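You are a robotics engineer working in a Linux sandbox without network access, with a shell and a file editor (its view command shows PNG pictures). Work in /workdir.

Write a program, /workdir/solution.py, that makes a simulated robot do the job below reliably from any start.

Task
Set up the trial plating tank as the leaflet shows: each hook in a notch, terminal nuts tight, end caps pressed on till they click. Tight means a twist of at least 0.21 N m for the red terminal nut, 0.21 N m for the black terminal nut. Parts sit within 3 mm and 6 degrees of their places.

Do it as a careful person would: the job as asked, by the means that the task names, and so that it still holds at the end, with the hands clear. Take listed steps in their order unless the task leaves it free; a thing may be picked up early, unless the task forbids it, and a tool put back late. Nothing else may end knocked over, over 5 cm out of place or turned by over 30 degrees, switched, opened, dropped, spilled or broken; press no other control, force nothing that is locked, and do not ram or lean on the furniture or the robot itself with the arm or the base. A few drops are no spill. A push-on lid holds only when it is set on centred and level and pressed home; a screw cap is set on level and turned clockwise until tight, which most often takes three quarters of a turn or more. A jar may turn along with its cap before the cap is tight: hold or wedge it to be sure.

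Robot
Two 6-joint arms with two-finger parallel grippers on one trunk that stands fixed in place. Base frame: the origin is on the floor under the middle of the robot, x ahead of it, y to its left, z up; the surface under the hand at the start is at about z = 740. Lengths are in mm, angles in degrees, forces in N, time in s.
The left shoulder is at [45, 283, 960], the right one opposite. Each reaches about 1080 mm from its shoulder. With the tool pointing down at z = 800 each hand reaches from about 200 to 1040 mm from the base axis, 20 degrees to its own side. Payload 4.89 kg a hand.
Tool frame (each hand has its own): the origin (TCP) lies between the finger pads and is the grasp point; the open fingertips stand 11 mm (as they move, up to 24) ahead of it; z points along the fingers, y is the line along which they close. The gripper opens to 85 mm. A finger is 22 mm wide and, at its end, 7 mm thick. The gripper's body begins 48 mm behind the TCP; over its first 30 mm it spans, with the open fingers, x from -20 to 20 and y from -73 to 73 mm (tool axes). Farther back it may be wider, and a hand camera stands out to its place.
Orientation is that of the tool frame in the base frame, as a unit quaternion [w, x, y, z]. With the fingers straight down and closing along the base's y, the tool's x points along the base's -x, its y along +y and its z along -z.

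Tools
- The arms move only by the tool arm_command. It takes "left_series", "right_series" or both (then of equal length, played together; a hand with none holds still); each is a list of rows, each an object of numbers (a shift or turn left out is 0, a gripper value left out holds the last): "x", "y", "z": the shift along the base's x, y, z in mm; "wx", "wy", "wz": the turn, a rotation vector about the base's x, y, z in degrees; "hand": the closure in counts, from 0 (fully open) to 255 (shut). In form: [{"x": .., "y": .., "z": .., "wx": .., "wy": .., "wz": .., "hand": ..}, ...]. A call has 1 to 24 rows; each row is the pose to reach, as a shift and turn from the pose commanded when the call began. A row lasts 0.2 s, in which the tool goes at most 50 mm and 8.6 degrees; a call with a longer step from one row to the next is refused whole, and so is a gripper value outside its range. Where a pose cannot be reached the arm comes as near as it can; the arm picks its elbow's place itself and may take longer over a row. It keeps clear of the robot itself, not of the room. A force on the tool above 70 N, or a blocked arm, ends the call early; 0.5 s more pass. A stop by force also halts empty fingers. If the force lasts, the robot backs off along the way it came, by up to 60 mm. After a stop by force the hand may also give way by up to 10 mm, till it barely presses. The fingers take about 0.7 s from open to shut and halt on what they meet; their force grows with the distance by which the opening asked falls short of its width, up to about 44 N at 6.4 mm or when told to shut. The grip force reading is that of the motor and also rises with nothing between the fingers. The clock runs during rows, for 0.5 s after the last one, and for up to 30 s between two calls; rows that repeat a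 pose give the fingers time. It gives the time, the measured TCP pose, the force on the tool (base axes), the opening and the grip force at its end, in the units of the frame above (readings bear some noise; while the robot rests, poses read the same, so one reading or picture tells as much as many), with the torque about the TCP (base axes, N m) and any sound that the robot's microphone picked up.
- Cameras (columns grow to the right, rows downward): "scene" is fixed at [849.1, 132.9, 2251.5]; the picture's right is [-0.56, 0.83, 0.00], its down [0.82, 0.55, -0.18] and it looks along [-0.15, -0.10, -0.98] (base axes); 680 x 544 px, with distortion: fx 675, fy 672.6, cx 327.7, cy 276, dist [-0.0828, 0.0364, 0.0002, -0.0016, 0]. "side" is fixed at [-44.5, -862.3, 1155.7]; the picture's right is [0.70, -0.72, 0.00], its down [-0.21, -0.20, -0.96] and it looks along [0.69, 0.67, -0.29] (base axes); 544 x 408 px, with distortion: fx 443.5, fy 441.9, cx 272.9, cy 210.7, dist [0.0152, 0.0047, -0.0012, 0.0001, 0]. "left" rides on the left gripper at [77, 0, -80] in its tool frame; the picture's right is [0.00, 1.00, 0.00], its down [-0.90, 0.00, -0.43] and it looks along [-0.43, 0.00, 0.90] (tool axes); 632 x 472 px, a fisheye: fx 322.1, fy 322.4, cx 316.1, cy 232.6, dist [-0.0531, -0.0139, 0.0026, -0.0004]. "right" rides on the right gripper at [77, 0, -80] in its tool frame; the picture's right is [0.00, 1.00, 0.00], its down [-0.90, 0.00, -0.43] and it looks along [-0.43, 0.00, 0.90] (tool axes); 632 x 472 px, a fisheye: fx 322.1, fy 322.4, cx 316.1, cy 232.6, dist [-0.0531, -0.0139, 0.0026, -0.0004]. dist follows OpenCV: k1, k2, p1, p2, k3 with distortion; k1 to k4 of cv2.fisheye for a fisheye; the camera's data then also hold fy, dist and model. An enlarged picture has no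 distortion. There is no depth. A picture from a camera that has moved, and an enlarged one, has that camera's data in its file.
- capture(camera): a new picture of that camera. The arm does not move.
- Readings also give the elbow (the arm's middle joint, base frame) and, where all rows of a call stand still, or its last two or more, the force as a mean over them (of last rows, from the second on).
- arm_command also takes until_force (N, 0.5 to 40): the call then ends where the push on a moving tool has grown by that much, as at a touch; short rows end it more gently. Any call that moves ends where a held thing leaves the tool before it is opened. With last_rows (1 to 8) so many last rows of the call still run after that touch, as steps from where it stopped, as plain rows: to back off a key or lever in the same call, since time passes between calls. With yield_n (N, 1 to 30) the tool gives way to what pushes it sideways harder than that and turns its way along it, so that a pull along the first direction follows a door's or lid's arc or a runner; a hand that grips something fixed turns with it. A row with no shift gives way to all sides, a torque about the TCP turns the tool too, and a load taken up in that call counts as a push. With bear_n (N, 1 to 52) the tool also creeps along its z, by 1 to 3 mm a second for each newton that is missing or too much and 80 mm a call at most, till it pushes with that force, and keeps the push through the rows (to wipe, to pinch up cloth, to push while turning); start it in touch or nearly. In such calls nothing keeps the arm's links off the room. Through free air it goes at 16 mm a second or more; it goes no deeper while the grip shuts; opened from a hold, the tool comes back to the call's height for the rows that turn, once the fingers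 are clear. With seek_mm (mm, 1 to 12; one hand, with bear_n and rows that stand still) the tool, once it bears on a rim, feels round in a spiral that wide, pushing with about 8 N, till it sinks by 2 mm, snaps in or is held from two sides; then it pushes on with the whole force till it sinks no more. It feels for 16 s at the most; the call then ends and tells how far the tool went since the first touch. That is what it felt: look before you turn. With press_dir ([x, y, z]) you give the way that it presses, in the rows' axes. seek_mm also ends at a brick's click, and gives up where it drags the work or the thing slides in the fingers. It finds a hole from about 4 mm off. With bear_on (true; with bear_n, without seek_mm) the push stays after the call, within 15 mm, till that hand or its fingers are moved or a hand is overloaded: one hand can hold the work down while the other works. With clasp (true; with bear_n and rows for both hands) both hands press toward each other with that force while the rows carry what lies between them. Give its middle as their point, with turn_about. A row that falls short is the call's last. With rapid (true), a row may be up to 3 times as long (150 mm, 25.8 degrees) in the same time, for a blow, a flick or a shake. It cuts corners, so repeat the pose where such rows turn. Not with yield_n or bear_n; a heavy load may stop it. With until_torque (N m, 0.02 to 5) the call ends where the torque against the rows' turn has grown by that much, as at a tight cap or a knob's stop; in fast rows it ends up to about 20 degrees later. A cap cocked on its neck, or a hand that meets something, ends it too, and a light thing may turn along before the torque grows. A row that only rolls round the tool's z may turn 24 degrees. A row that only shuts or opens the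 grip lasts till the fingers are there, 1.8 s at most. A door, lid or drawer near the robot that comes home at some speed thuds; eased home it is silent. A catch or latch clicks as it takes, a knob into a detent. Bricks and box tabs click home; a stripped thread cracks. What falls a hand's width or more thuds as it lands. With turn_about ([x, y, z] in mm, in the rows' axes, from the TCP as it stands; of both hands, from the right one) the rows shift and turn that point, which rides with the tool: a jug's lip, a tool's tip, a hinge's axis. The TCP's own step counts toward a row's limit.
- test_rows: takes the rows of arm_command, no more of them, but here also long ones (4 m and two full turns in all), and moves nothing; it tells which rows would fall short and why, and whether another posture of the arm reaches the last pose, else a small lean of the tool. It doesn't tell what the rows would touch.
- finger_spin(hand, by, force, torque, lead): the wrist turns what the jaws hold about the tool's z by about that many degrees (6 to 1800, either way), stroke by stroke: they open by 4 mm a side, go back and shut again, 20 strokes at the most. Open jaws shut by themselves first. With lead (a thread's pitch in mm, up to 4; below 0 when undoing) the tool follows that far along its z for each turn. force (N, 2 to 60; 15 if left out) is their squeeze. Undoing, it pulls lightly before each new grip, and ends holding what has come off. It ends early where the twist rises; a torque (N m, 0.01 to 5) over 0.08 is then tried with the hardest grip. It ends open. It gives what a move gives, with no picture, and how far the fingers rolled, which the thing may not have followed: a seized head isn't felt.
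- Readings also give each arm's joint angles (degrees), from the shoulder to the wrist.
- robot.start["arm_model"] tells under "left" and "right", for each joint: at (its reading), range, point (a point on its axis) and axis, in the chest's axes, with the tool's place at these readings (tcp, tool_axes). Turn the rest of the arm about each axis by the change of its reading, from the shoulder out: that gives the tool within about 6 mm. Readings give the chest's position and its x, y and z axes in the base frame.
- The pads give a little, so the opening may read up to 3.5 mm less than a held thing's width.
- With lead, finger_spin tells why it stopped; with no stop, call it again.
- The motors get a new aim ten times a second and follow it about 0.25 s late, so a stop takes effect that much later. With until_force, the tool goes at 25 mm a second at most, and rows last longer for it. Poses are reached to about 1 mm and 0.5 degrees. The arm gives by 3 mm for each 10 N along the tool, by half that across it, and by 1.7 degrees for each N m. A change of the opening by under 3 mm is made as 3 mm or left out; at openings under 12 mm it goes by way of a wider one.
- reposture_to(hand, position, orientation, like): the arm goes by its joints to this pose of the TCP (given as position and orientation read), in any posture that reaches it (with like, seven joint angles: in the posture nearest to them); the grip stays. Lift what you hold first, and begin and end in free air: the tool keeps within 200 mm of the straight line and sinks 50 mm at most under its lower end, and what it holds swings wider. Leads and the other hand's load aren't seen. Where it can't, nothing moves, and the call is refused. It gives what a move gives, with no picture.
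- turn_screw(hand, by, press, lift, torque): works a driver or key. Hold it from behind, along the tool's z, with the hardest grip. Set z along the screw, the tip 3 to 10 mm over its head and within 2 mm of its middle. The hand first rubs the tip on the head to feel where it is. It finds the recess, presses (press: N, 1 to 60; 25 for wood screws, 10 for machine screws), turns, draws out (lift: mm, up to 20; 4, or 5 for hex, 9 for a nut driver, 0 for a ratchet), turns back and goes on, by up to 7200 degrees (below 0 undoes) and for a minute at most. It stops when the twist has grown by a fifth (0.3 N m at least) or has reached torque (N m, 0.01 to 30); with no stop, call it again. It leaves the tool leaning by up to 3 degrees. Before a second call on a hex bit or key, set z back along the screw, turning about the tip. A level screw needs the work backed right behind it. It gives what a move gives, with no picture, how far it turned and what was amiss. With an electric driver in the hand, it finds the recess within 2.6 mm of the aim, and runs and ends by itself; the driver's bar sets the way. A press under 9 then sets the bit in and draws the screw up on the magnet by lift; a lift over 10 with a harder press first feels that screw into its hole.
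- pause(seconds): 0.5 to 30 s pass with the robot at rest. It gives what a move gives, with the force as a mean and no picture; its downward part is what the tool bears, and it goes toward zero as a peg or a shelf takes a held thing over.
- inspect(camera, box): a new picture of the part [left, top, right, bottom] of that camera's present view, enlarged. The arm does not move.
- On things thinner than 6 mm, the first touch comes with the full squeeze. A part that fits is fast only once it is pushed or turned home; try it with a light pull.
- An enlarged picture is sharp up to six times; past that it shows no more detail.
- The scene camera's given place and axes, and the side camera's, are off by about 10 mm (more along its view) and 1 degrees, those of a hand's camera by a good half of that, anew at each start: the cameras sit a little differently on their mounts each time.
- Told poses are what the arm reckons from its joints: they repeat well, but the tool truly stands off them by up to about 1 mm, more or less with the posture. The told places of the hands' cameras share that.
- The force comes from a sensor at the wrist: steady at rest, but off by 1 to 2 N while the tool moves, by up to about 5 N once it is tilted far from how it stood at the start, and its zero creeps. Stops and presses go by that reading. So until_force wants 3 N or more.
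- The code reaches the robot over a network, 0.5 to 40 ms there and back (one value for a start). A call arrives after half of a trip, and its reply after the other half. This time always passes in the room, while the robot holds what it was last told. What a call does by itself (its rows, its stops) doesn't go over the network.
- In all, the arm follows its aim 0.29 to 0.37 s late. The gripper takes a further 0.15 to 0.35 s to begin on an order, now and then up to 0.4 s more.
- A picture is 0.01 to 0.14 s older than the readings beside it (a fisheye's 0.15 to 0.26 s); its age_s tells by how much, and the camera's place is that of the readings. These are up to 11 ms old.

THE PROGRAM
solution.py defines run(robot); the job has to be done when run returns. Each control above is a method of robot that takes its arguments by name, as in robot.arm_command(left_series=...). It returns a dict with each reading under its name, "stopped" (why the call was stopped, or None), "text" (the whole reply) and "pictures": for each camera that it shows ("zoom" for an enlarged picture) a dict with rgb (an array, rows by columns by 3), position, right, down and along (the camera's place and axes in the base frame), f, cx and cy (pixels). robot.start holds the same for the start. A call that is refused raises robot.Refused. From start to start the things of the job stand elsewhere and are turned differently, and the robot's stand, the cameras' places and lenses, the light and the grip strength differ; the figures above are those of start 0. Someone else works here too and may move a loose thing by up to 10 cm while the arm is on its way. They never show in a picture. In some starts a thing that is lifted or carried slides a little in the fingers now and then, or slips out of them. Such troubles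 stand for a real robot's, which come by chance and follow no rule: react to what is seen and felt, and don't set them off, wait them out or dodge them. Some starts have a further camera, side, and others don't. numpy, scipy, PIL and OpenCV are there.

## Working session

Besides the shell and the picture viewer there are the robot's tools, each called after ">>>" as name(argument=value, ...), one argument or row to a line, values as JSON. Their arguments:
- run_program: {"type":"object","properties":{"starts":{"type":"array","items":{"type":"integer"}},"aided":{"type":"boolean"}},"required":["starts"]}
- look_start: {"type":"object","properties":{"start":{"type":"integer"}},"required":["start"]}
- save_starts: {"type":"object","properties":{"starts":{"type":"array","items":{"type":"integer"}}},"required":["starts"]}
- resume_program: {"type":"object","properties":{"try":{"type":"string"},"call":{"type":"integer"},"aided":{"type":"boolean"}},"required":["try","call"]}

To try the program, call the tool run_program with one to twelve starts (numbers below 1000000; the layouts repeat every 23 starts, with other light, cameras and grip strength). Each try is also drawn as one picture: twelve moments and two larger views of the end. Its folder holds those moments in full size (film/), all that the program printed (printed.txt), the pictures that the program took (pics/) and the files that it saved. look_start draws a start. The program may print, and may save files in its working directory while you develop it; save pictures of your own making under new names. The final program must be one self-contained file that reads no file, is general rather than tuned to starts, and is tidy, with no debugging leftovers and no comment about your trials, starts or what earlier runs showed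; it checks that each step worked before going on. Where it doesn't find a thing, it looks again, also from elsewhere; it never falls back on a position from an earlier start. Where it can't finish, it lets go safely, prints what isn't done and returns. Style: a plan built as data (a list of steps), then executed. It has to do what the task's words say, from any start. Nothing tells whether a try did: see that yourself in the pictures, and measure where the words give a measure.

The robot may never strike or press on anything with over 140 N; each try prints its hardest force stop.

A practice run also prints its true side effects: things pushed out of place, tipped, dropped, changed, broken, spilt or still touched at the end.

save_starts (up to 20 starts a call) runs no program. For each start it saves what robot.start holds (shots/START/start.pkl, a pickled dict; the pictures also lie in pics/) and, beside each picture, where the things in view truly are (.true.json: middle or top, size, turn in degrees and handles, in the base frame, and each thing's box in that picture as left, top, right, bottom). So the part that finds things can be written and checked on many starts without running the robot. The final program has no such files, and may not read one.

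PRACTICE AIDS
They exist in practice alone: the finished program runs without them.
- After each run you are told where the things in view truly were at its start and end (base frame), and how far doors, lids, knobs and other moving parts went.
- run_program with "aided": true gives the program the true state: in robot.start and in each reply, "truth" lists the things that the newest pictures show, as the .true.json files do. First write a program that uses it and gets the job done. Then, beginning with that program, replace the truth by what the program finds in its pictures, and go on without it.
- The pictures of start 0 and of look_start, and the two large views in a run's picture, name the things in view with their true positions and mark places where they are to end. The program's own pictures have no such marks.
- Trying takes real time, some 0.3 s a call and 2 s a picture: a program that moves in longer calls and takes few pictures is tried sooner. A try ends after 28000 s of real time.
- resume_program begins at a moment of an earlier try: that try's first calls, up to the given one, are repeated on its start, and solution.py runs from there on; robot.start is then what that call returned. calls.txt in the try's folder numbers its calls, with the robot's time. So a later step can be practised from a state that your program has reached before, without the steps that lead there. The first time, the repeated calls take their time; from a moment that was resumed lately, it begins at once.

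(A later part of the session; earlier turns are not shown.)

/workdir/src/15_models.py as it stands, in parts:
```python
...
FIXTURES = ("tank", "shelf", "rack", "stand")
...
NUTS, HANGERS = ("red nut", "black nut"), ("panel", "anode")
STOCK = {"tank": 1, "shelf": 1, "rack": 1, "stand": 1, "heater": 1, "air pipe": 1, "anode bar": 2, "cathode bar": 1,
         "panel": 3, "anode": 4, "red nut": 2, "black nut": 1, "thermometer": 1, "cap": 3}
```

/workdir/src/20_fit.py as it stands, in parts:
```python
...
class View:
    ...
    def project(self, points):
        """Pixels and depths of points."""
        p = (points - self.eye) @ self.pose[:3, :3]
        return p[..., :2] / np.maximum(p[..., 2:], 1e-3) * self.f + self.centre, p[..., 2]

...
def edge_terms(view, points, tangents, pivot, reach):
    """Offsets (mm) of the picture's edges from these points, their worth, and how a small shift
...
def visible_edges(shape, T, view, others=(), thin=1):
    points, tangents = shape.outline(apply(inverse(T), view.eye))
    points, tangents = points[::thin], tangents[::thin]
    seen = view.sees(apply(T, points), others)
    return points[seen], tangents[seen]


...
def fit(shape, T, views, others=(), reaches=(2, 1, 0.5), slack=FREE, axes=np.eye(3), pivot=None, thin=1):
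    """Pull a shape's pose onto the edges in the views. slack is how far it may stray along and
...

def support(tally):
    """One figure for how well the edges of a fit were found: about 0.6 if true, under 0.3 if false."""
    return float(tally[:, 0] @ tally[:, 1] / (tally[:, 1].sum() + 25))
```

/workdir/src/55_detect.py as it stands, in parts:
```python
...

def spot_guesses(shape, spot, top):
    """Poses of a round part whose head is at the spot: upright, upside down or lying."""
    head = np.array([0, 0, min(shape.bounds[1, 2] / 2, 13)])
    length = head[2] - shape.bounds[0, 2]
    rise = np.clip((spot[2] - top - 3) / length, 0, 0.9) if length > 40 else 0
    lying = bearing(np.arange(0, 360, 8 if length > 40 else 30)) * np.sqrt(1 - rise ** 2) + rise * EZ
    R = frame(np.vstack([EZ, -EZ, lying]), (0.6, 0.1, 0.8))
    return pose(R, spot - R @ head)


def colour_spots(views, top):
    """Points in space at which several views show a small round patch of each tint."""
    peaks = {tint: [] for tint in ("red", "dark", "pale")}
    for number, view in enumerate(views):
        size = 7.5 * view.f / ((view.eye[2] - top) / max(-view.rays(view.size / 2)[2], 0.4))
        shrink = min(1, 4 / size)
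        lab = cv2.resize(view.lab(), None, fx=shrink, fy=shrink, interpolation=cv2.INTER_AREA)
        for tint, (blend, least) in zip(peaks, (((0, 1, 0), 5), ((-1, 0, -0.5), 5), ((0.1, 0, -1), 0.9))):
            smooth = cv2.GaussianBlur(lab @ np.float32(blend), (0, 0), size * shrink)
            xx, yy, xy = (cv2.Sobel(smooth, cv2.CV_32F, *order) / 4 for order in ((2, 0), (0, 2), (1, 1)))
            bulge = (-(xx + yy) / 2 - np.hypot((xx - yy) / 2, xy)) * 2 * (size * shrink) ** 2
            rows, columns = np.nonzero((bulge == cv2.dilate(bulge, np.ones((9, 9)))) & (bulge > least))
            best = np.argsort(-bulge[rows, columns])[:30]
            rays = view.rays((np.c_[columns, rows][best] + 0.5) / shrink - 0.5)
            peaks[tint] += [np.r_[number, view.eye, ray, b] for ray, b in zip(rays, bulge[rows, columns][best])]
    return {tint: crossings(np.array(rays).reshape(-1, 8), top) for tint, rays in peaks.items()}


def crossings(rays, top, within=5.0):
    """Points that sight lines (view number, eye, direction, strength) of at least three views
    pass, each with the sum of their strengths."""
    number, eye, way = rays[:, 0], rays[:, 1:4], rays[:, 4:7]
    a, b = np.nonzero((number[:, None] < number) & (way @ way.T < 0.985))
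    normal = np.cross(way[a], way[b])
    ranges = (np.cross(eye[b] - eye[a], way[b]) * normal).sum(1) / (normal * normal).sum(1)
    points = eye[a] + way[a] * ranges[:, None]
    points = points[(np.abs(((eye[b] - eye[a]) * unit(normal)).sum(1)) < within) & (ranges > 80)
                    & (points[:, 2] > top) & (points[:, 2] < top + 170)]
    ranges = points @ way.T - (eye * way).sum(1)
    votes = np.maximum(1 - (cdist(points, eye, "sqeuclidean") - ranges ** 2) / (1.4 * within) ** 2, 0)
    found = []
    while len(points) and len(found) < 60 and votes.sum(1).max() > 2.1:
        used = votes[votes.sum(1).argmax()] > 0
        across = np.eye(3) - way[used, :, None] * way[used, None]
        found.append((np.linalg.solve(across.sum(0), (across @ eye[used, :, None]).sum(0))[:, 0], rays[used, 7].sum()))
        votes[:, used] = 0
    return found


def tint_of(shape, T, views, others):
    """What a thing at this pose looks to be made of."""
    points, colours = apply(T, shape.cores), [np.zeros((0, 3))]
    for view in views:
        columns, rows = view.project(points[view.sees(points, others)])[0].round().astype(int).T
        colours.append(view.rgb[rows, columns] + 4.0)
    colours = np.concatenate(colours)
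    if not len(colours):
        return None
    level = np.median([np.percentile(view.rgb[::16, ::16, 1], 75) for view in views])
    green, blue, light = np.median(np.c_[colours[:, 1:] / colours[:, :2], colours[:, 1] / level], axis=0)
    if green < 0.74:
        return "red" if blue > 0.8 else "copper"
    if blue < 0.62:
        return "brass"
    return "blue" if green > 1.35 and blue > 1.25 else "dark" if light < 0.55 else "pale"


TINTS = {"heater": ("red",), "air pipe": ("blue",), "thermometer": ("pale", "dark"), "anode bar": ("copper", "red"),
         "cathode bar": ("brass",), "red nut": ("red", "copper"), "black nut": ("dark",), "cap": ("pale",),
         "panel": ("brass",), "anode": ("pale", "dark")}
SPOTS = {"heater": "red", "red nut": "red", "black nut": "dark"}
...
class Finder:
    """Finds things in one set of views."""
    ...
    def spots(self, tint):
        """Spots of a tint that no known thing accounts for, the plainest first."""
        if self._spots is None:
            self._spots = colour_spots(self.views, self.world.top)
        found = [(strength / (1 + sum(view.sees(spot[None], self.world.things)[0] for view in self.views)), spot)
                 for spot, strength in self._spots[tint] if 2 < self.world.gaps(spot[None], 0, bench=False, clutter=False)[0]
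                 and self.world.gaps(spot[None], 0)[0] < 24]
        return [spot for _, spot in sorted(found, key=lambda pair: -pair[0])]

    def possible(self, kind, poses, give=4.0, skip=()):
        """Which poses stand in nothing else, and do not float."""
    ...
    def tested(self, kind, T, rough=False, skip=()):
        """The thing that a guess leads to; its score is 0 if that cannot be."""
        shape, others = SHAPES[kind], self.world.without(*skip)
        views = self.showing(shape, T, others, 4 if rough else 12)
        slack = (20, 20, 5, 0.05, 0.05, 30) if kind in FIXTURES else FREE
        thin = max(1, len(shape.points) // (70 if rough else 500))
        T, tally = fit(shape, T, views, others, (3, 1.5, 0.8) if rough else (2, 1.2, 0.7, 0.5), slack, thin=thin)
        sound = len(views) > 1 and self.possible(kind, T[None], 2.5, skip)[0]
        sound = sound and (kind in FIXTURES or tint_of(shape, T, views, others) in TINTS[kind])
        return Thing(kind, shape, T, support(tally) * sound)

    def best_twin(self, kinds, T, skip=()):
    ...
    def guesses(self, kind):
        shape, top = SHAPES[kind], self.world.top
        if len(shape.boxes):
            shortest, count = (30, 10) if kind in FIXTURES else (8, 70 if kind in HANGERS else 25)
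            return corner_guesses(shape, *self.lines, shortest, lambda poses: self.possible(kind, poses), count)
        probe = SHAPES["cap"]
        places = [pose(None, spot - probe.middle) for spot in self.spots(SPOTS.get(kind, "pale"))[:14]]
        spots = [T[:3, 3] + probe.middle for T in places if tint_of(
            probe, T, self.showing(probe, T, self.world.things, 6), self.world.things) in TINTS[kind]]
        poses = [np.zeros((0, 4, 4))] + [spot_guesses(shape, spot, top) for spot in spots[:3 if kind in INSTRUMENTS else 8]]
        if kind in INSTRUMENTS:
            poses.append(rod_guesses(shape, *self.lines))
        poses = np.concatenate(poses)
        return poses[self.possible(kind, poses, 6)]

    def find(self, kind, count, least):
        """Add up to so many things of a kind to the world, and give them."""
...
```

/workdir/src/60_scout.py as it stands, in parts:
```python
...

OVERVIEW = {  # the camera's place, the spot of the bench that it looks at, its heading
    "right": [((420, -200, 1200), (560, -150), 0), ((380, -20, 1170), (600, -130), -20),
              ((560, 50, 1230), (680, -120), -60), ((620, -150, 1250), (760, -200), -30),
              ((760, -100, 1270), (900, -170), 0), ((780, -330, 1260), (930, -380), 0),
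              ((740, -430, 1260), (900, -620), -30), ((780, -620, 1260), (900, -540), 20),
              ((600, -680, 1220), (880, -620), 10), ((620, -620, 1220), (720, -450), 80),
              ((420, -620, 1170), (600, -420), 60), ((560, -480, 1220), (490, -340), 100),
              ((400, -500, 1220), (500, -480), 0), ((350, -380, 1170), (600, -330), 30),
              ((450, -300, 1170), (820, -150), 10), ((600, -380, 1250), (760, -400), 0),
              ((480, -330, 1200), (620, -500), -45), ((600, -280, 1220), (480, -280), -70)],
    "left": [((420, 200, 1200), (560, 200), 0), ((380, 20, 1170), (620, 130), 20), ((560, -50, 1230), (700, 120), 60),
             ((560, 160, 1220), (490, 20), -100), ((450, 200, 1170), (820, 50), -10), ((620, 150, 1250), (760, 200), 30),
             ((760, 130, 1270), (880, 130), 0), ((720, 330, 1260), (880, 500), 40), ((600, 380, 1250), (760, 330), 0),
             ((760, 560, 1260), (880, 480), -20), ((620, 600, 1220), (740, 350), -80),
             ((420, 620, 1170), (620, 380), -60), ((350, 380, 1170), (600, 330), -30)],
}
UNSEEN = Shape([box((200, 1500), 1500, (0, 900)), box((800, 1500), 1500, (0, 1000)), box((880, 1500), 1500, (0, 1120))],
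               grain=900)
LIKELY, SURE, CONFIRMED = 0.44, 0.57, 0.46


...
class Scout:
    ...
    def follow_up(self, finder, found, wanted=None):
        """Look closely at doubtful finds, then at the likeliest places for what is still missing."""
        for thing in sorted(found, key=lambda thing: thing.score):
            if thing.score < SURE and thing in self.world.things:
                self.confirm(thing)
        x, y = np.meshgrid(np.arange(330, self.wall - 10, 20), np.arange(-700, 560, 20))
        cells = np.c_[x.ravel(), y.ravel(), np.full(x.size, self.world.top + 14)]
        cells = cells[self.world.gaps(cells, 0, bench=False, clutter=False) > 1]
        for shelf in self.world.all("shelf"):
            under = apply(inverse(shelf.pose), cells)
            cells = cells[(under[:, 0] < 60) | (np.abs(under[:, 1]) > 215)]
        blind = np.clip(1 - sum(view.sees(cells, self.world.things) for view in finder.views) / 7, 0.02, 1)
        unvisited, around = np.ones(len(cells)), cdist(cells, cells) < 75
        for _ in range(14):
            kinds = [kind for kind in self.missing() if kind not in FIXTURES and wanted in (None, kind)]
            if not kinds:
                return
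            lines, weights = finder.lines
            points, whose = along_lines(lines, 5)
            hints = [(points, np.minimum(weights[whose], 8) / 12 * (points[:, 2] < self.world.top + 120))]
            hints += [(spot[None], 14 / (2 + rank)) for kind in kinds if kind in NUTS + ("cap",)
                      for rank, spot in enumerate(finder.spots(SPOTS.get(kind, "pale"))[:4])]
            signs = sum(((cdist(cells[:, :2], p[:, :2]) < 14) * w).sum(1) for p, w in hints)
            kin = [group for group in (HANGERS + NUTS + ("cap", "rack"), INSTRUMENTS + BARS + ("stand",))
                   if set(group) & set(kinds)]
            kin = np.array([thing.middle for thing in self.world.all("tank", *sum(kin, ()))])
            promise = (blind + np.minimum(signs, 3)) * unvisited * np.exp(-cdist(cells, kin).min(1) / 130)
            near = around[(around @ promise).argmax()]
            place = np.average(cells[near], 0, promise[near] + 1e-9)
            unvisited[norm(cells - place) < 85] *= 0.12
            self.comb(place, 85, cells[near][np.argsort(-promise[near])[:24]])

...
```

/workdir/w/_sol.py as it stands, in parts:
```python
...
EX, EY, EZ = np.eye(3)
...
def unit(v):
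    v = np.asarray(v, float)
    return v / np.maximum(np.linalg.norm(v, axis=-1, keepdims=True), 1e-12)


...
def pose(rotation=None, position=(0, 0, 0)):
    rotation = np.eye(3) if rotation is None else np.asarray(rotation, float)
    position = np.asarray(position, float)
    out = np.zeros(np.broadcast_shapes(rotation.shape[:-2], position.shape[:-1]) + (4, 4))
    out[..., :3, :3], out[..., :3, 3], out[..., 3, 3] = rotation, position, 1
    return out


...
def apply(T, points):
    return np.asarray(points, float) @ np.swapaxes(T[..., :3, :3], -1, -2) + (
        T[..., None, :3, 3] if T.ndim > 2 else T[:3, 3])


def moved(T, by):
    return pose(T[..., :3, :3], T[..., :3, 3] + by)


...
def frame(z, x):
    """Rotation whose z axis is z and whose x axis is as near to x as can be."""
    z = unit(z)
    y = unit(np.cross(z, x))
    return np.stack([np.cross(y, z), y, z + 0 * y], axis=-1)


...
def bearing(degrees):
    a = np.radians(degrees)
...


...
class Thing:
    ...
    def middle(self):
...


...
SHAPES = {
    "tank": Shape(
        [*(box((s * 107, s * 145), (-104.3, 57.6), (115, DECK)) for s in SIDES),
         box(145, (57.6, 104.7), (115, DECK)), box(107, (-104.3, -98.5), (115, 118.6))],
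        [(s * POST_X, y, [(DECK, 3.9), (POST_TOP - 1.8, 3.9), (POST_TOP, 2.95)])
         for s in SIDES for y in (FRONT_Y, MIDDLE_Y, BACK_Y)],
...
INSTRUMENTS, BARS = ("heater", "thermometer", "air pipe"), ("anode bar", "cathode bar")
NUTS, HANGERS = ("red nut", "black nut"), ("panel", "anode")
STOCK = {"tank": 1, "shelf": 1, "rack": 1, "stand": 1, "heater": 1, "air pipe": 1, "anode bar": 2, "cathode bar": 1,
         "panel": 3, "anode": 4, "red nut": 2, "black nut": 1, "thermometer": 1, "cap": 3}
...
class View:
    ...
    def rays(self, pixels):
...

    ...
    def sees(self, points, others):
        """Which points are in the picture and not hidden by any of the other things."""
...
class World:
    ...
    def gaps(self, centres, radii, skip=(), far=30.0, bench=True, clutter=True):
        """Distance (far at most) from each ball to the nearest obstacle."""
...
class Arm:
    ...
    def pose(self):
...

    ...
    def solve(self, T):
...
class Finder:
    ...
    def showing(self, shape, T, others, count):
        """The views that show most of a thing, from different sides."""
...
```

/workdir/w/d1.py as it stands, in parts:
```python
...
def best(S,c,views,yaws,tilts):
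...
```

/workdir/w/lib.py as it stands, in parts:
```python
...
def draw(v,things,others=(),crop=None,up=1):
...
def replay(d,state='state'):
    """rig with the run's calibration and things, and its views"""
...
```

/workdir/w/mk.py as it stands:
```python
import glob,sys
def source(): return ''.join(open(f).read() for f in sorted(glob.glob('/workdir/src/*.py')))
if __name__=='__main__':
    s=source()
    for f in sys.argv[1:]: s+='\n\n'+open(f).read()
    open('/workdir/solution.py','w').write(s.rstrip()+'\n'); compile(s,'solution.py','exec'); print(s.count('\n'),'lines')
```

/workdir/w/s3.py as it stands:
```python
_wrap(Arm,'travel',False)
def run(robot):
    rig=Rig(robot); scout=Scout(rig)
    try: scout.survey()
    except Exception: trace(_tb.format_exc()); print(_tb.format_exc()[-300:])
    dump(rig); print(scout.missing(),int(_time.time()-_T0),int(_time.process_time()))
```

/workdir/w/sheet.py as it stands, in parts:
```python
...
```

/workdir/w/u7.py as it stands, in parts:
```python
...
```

```bash
cd /workdir; export OMP_NUM_THREADS=1 OPENBLAS_NUM_THREADS=1; python3 - <<'EOF'
import re
p='src/60_scout.py'; s=open(p).read()
a=s.index('OVERVIEW = {'); b=s.index('UNSEEN =')
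s=s[:a]+'''OVERVIEW = {  # the camera's place, the spot of the bench that it looks at, its heading
    "right": [((420, -200, 1200), (560, -150), 0), ((330, -100, 1200), (330, -100), 0),
              ((380, -20, 1170), (600, -130), -20), ((560, 50, 1230), (680, -120), -60),
              ((620, -150, 1250), (760, -200), -30), ((710, -100, 1260), (880, -170), -20),
              ((750, -330, 1260), (920, -380), 0), ((740, -430, 1260), (900, -620), -30),
              ((740, -620, 1260), (890, -540), 30), ((600, -680, 1220), (880, -620), 10),
              ((620, -620, 1220), (720, -450), 80), ((420, -620, 1170), (600, -420), 60),
              ((560, -480, 1220), (490, -340), 100), ((440, -620, 1200), (330, -600), 100),
              ((520, -720, 1220), (520, -680), 20), ((330, -500, 1200), (350, -620), -20),
              ((400, -500, 1220), (500, -480), 0), ((350, -380, 1170), (600, -330), 30),
              ((450, -300, 1170), (820, -150), 10), ((600, -380, 1250), (760, -400), 0),
              ((480, -330, 1200), (620, -500), -45), ((600, -280, 1220), (480, -280), -70),
              ((330, -250, 1200), (330, -400), -60)],
    "left": [((420, 200, 1200), (560, 200), 0), ((330, 250, 1200), (330, 100), -40), ((380, 20, 1170), (620, 130), 20),
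             ((560, -50, 1230), (700, 120), 60), ((560, 160, 1220), (490, 20), -100), ((450, 200, 1170), (820, 50), -10),
             ((620, 150, 1250), (760, 200), 30), ((720, 130, 1260), (870, 130), 20), ((720, 330, 1260), (880, 500), 40),
             ((600, 380, 1250), (760, 330), 0), ((760, 560, 1260), (880, 480), -20), ((620, 600, 1220), (740, 350), -80),
             ((420, 620, 1170), (620, 380), -60), ((420, 420, 1200), (350, 420), -40), ((350, 380, 1170), (600, 330), -30)],
}
'''+s[b:]
s=s.replace("np.arange(330, self.wall - 10, 20), np.arange(-700, 560, 20)","np.arange(250, self.wall - 10, 20), np.arange(-760, 560, 20)")
open(p,'w').write(s)

p='src/55_detect.py'; s=open(p).read()
a=s.index('def spot_guesses'); b=s.index('def colour_spots')
s=s[:a]+'''def spot_guesses(shape, spot, top, lying):
    """Poses of a round part whose head is at the spot: upright, upside down or lying."""
    head = np.array([0, 0, min(shape.bounds[1, 2] / 2, 13)])
    length = head[2] - shape.bounds[0, 2]
    rise = np.clip((spot[2] - top - 3) / length, 0, 0.9) if length > 40 else 0
    ways = bearing(np.arange(0, 360 * lying, 8 if length > 40 else 24)) * np.sqrt(1 - rise ** 2) + rise * EZ
    R = frame(np.vstack([EZ, -EZ, ways]), (0.6, 0.1, 0.8))
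    poses = pose(R, spot - R @ head)
    lowest = apply(poses, shape.skin)[..., 2].min(1) - top
    return moved(poses, np.outer(lowest * (lowest < 5), -EZ))


'''+s[b:]
a=s.index('def crossings'); b=s.index('def tint_of')
s=s[:a]+'''def crossings(rays, top, within=7.0):
    """Points that sight lines (view number, eye, direction, strength) of several views pass, each
    with the sum of their strengths. Points just over the bench need fewer of them."""
    number, eye, way = rays[:, 0], rays[:, 1:4], rays[:, 4:7]
    a, b = np.nonzero((number[:, None] < number) & (way @ way.T < 0.985))
    normal = np.cross(way[a], way[b])
    ranges = (np.cross(eye[b] - eye[a], way[b]) * normal).sum(1) / (normal * normal).sum(1)
    points = eye[a] + way[a] * ranges[:, None]
    points = points[(np.abs(((eye[b] - eye[a]) * unit(normal)).sum(1)) < 4) & (ranges > 80)
                    & (points[:, 2] > top + 18) & (points[:, 2] < top + 170)]
    low = eye + way * ((top + 11 - eye[:, 2]) / np.minimum(way[:, 2], -0.1))[:, None]
    points, bonus = np.vstack([low, points]), np.r_[np.full(len(low), 1.6), np.ones(len(points))]
    ranges = points @ way.T - (eye * way).sum(1)
    votes = np.maximum(1 - (cdist(points, eye, "sqeuclidean") - ranges ** 2) / within ** 2, 0) * bonus[:, None]
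    found, sums = [], votes.sum(1)
    while len(points) and len(found) < 120 and sums.max() > 2.1:
        k = sums.argmax()
        used = votes[k] > 0
        across = np.eye(3) - way[used, :, None] * way[used, None]
        spot = low[used].mean(0) if k < len(low) else np.linalg.solve(across.sum(0), (across @ eye[used, :, None]).sum(0))[:, 0]
        found.append((spot, rays[used, 7].sum()))
        sums -= votes[:, used].sum(1)
        votes[:, used] = 0
    return found


'''+s[b:]
s=s.replace('''    return "blue" if green > 1.35 and blue > 1.25 else "dark" if light < 0.55 else "pale"''','''    return "blue" if green > 1.35 and blue > 1.25 else "dark" if light < 0.45 else "grey" if light < 0.8 else "pale"''')
s=s.replace('''TINTS = {"heater": ("red",), "air pipe": ("blue",), "thermometer": ("pale", "dark"), "anode bar": ("copper", "red"),
         "cathode bar": ("brass",), "red nut": ("red", "copper"), "black nut": ("dark",), "cap": ("pale",),
         "panel": ("brass",), "anode": ("pale", "dark")}''','''STEEL = ("dark", "grey", "pale")
TINTS = {"heater": ("red",), "air pipe": ("blue",), "thermometer": STEEL, "anode bar": ("copper", "red"),
         "cathode bar": ("brass",), "red nut": ("red", "copper"), "black nut": STEEL[:2], "cap": STEEL[1:],
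         "panel": ("brass",), "anode": STEEL}''')
s=s.replace('''self.spots(SPOTS.get(kind, "pale"))[:14]]''','''self.spots(SPOTS.get(kind, "pale"))[:40]]''')
s=s.replace('''        poses = [np.zeros((0, 4, 4))] + [spot_guesses(shape, spot, top) for spot in spots[:3 if kind in INSTRUMENTS else 8]]
''','''        poses = [np.zeros((0, 4, 4))] + [spot_guesses(shape, spot, top, rank < (3 if kind in INSTRUMENTS else 6))
                                         for rank, spot in enumerate(spots)]
''')
s=s.replace("for spot, strength in self._spots[tint] if 2 < self.world.gaps(spot[None], 0, bench=False, clutter=False)[0]\n                 and self.world.gaps(spot[None], 0)[0] < 24]","for spot, strength in self._spots[tint] if 2 < self.world.gaps(spot[None], 0, bench=False, clutter=False)[0]\n                 and self.world.gaps(spot[None], 0)[0] < 24]")
open(p,'w').write(s)
EOF
python3 w/u7.py | head -3
cat > w/u3.py <<'EOF'
from lib import *
for d in sys.argv[1:]:
    rig,V=replay(d); W=rig.world; W.things=[t for t in W.things if t.kind not in NUTS+('cap',)]
    F=Finder(W,V['over']); t0=time.time()
    for t in ('dark','red','pale'): print(t,[s.round().astype(int).tolist() for s in F.spots(t)[:10]])
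    print(time.time()-t0)
    for k in NUTS+('cap',):
        t0=time.time(); g=F.guesses(k); r=sorted([F.tested(k,T,True) for T in g],key=lambda t:-t.score)
        print(k,len(g),[(t.middle.round().astype(int).tolist(),round(t.score,2)) for t in r[:8]],round(time.time()-t0,1))
        print('   ->',[(t.middle.round().astype(int).tolist(),t.pose[2,2].round(2),round(t.score,2)) for t in F.find(k,STOCK[k],LIKELY)])
EOF
python3 w/u3.py runs/010_start1 runs/010_start0
```

```text
[[-164.  -89.   14.  -60.   22. -169.]
 [ 164.  106.  158.  267.  158.  169.]]
0 (440, -620, 1200) (330, -600) [-180, -160, -140, -120, -100, -80, -60, -40, -20, 0, 20, 40, 60, 80, 100, 120, 160]
dark [[533, 44, 751], [540, 465, 751], [711, 462, 751], [473, -71, 751], [712, -425, 770], [720, 98, 751], [850, -232, 908], [753, -455, 751], [695, 552, 776], [443, -348, 751]]
red [[533, 4, 751], [796, 40, 751], [526, 45, 751], [791, 81, 751], [547, 8, 751], [653, -315, 866], [556, -291, 865], [606, -562, 751], [555, -312, 866], [629, -294, 865]]
pale [[533, 44, 751], [514, -471, 751], [539, 1, 751], [566, 422, 751], [689, 605, 751], [688, 423, 751], [689, 636, 751], [573, 326, 751], [679, 324, 751], [556, 106, 751]]
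1.3477389812469482
red nut 115 [([442, -287, 750], 0.61), ([442, -287, 754], 0.43), ([443, -287, 750], 0.32), ([442, -289, 752], 0.3), ([442, -289, 752], 0.25), ([442, -289, 752], 0.23), ([649, -317, 870], 0.21), ([446, -285, 751], 0.2)] 2.6
   -> [([442, -287, 750], np.float64(1.0), 0.58)]
black nut 149 [([440, -353, 750], 0.27), ([696, 551, 774], 0.27), ([695, 550, 780], 0.22), ([709, 459, 750], 0.21), ([708, 460, 751], 0.19), ([829, 525, 762], 0.19), ([681, 425, 754], 0.17), ([571, 37, 756], 0.16)] 3.4
   -> []
cap 152 [([316, -505, 748], 0.61), ([397, -133, 748], 0.59), ([588, -633, 749], 0.57), ([314, -506, 748], 0.32), ([573, 327, 750], 0.29), ([573, 327, 750], 0.28), ([564, 423, 751], 0.27), ([684, 419, 751], 0.27)] 3.0
   -> [([316, -505, 748], np.float64(1.0), 0.59), ([397, -133, 748], np.float64(1.0), 0.6), ([588, -633, 749], np.float64(1.0), 0.59)]
dark [[527, 150, 751], [791, 125, 751], [960, -75, 751], [586, 560, 751], [757, 563, 751], [840, 69, 894], [597, -368, 751], [722, 176, 751], [702, 424, 751], [637, 109, 751]]
red [[789, 167, 751], [523, 146, 751], [527, 105, 751], [790, 121, 751], [782, 127, 751], [603, -283, 762], [518, 153, 751], [519, 11, 867], [505, 44, 867], [496, -472, 751]]
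pale [[627, -508, 751], [710, -599, 751], [610, 515, 751], [624, 421, 751], [508, -237, 751], [851, 6, 910], [489, -443, 751], [736, 519, 751], [624, 449, 751], [492, -412, 751]]
1.2353806495666504
red nut 106 [([604, -283, 751], 0.57), ([501, -469, 751], 0.56), ([604, -283, 751], 0.55), ([604, -283, 755], 0.39), ([604, -284, 754], 0.35), ([503, -471, 753], 0.25), ([500, -472, 754], 0.22), ([604, -283, 756], 0.21)] 2.3
   -> [([604, -283, 751], np.float64(1.0), 0.57), ([501, -469, 751], np.float64(1.0), 0.55)]
black nut 157 [([582, 474, 753], 0.37), ([599, -372, 752], 0.23), ([599, -372, 755], 0.21), ([710, 662, 755], 0.21), ([603, -374, 752], 0.21), ([599, -370, 756], 0.2), ([597, -370, 756], 0.19), ([599, -371, 756], 0.17)] 3.5
   -> []
cap 152 [([559, -259, 749], 0.6), ([532, -390, 748], 0.59), ([414, -169, 749], 0.54), ([612, 514, 751], 0.28), ([732, 519, 750], 0.28), ([614, 513, 750], 0.26), ([622, 449, 752], 0.25), ([622, 449, 752], 0.24)] 3.6
   -> [([559, -259, 749], np.float64(1.0), 0.63), ([532, -390, 748], np.float64(1.0), 0.65), ([414, -170, 749], np.float64(1.0), 0.55)]
```

```bash
cd /workdir; export OMP_NUM_THREADS=1 OPENBLAS_NUM_THREADS=1; cat > w/u8.py <<'EOF'
from lib import *
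rig,V=replay('runs/010_start1'); W=rig.world
for tag in ('over','all'):
    F=Finder(W,V[tag]); s=SHAPES['red nut']
    r=[F.tested('red nut',T,True) for dx in (-8,-3,2) for dy in (-4,1,6) for T in spot_guesses(s,np.array([606+dx,-562+dy,751.]),W.top,True)]
    r.sort(key=lambda t:-t.score); print([(t.middle.round(1).tolist(),t.pose[:3,2].round(2).tolist(),round(t.score,2)) for t in r[:6]])
    b=F.tested('red nut',r[0].pose); print(b.middle,b.pose[:3,2],b.score,[ (round(v.sees(apply(b.pose,s.points),W.things).mean(),2)) for v in F.showing(s,b.pose,W.things,12)])
    if tag=='over': cv2.imwrite('w/a.png',np.hstack([cv2.resize(draw(v,[b],W.things,True,4),(250,250)) for v in F.showing(s,b.pose,W.things,5)]))
EOF
python3 w/u8.py
```

```text
[([600.1, -557.8, 752.8], [-0.72, -0.69, -0.01], 0.49), ([600.1, -557.6, 752.9], [-0.71, -0.71, -0.01], 0.49), ([600.1, -557.8, 752.8], [-0.72, -0.69, -0.02], 0.48), ([596.8, -561.2, 752.2], [0.7, 0.71, 0.02], 0.46), ([600.0, -557.9, 752.7], [-0.69, -0.72, -0.05], 0.45), ([596.8, -561.3, 752.2], [0.71, 0.71, 0.02], 0.44)]
[ 599.98 -558.01  752.65] [-0.71 -0.7  -0.  ] 0.4438114436490707 [np.float64(1.0), np.float64(1.0), np.float64(1.0), np.float64(1.0), np.float64(1.0), np.float64(1.0), np.float64(1.0), np.float64(0.15)]
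[([600.1, -557.9, 752.9], [-0.73, -0.69, -0.01], 0.54), ([596.6, -561.3, 752.7], [0.71, 0.7, -0.0], 0.54), ([596.6, -561.3, 752.7], [0.71, 0.7, 0.0], 0.53), ([600.1, -557.9, 753.0], [-0.73, -0.69, -0.01], 0.52), ([600.0, -557.7, 753.1], [-0.69, -0.72, 0.0], 0.5), ([600.0, -558.1, 752.9], [-0.73, -0.68, -0.01], 0.5)]
[ 600.01 -558.04  752.87] [-0.71 -0.7   0.01] 0.4669418699466377 [np.float64(1.0), np.float64(1.0), np.float64(1.0), np.float64(1.0), np.float64(1.0), np.float64(1.0), np.float64(1.0), np.float64(1.0), np.float64(1.0), np.float64(0.21), np.float64(1.0), np.float64(0.4)]
```

```bash
cd /workdir; export OMP_NUM_THREADS=1 OPENBLAS_NUM_THREADS=1; python3 - <<'EOF'
p='src/20_fit.py'; s=open(p).read()
s=s.replace('''def support(tally):''','''def slid(shape, T, views, others, span=12.0, pitch=3.0):
    """The pose, slid over the bench to where its edges meet those of the views best."""
    steps = np.arange(-span, span + 0.1, pitch)
    shifts = np.array([(x, y, 0) for x in steps for y in steps if np.hypot(x, y) < span + 1])
    score = np.zeros(len(shifts))
    for view in views:
        points, tangents = visible_edges(shape, T, view, others, max(1, len(shape.points) // 70))
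        if len(points) > 2:
            places = (apply(T, points) + shifts[:, None]).reshape(-1, 3)
            ways = np.tile(tangents @ T[:3, :3].T, (len(shifts), 1))
            score += edge_terms(view, places, ways, T[:3, 3], pitch / 2.5)[1].reshape(len(shifts), -1).sum(1)
    return moved(T, shifts[score.argmax()])


def support(tally):''')
open(p,'w').write(s)
p='src/55_detect.py'; s=open(p).read()
a=s.index('def tint_of'); b=s.index('STEEL =')
s=s[:a]+'''def tint_of(points, views, others):
    """What the thing at these points looks to be made of."""
    colours = [np.zeros((0, 3))]
    for view in views:
        columns, rows = view.project(points[view.sees(points, others)])[0].round().astype(int).T
        colours.append(view.rgb[rows, columns] + 4.0)
    colours = np.concatenate(colours)
    if not len(colours):
        return None
    level = np.median([np.percentile(view.rgb[::16, ::16, 1], 75) for view in views])
    green, blue, light = np.median(np.c_[colours[:, 1:] / colours[:, :2], colours[:, 1] / level], axis=0)
    if green < 0.74:
        return "red" if blue > 0.8 else "copper"
    if blue < 0.62:
        return "brass"
    return "blue" if green > 1.35 and blue > 1.25 else "dark" if light < 0.45 else "grey" if light < 0.8 else "pale"


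'''+s[b:]
s=s.replace('''        T, tally = fit(shape, T, views, others, (3, 1.5, 0.8) if rough else (2, 1.2, 0.7, 0.5), slack, thin=thin)
        sound = len(views) > 1 and self.possible(kind, T[None], 2.5, skip)[0]
        sound = sound and (kind in FIXTURES or tint_of(shape, T, views, others) in TINTS[kind])
        return Thing(kind, shape, T, support(tally) * sound)
''','''        T = slid(shape, T, views, others) if rough and kind in SMALL else T
        T, tally = fit(shape, T, views, others, (3, 1.5, 0.8) if rough else (2, 1.2, 0.7, 0.5), slack, thin=thin)
        sound = len(views) > 1 and self.possible(kind, T[None], 2.5, skip)[0]
        sound = sound and (kind in FIXTURES or tint_of(apply(T, shape.cores), views, others) in TINTS[kind])
        thing = Thing(kind, shape, T, support(tally) * sound)
        if sound and kind in NUTS and T[2, 2] < 0.9:
            boss = apply(T, 6.5 * bearing(np.arange(0, 360, 45)) - 0.1 * EZ)
            thing.score += 0.09 if tint_of(boss, views, others + [thing]) in ("brass", "copper") else -0.09
        return thing
''')
s=s.replace('''        probe = SHAPES["cap"]
        places = [pose(None, spot - probe.middle) for spot in self.spots(SPOTS.get(kind, "pale"))[:40]]
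        spots = [T[:3, 3] + probe.middle for T in places if tint_of(
            probe, T, self.showing(probe, T, self.world.things, 6), self.world.things) in TINTS[kind]]
''','''        probe, things = SHAPES["cap"], self.world.things
        places = [pose(None, spot - probe.middle) for spot in self.spots(SPOTS.get(kind, "pale"))[:40]]
        spots = [T[:3, 3] + probe.middle for T in places
                 if tint_of(apply(T, probe.cores), self.showing(probe, T, things, 6), things) in TINTS[kind]]
''')
s=s.replace("8 if length > 40 else 24","8 if length > 40 else 30")
open(p,'w').write(s)
p='src/15_models.py'; s=open(p).read()
s=s.replace('''STOCK = {''','''SMALL = NUTS + ("cap",)
STOCK = {''')
open(p,'w').write(s)
p='src/60_scout.py'; s=open(p).read()
s=s.replace('if kind in NUTS + ("cap",)','if kind in SMALL').replace('HANGERS + NUTS + ("cap", "rack")','HANGERS + SMALL + ("rack",)')
open(p,'w').write(s)
EOF
python3 w/u3.py runs/010_start1 runs/010_start0 | grep -v '^dark\|^red \[\|^pale'
```

```text
1.439739465713501
red nut 97 [([442, -287, 750], 0.62), ([442, -287, 750], 0.61), ([600, -558, 753], 0.57), ([600, -558, 753], 0.54), ([597, -561, 752], 0.37), ([650, -307, 868], 0.34), ([442, -287, 754], 0.33), ([599, -559, 749], 0.31)] 3.9
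   -> [([442, -287, 750], np.float64(1.0), 0.58), ([600, -558, 753], np.float64(-0.0), 0.52)]
black nut 134 [([438, -358, 750], 0.65), ([438, -358, 751], 0.64), ([438, -358, 754], 0.36), ([438, -357, 751], 0.29), ([701, 552, 775], 0.28), ([546, 463, 752], 0.27), ([728, 125, 751], 0.24), ([863, 582, 796], 0.2)] 5.2
   -> [([438, -358, 750], np.float64(1.0), 0.59)]
cap 134 [([316, -505, 748], 0.61), ([397, -133, 748], 0.59), ([588, -633, 749], 0.57), ([566, 421, 752], 0.33), ([685, 420, 750], 0.32), ([584, 327, 751], 0.31), ([566, 422, 749], 0.27), ([584, 327, 752], 0.26)] 5.7
   -> [([316, -505, 748], np.float64(1.0), 0.59), ([397, -133, 748], np.float64(1.0), 0.6), ([588, -633, 749], np.float64(1.0), 0.6)]
1.267831563949585
red nut 88 [([604, -283, 751], 0.58), ([501, -468, 751], 0.57), ([501, -468, 751], 0.56), ([501, -469, 750], 0.56), ([604, -283, 755], 0.31), ([604, -283, 755], 0.3), ([501, -469, 755], 0.3), ([500, -468, 755], 0.29)] 3.5
   -> [([604, -283, 751], np.float64(1.0), 0.57), ([501, -469, 751], np.float64(1.0), 0.54)]
black nut 139 [([599, -377, 750], 0.61), ([599, -378, 751], 0.57), ([599, -378, 751], 0.57), ([582, 474, 753], 0.39), ([599, -377, 754], 0.33), ([599, -378, 754], 0.32), ([591, 550, 751], 0.32), ([703, 654, 753], 0.31)] 5.5
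   -> [([599, -377, 750], np.float64(1.0), 0.56)]
cap 136 [([559, -259, 749], 0.6), ([532, -390, 748], 0.59), ([414, -169, 749], 0.54), ([613, 516, 750], 0.29), ([613, 516, 749], 0.28), ([732, 518, 749], 0.28), ([729, 519, 750], 0.28), ([613, 513, 750], 0.25)] 5.8
   -> [([559, -259, 749], np.float64(1.0), 0.63), ([532, -390, 748], np.float64(1.0), 0.65), ([414, -170, 749], np.float64(1.0), 0.55)]
```

```bash
cd /workdir; python3 w/mk.py w/trace.py w/s3.py; df -h /workdir | tail -1; du -sh runs
```

```text
1532 lines
/dev/vda        252G  1.8G   80G   3% /
284M	runs
```

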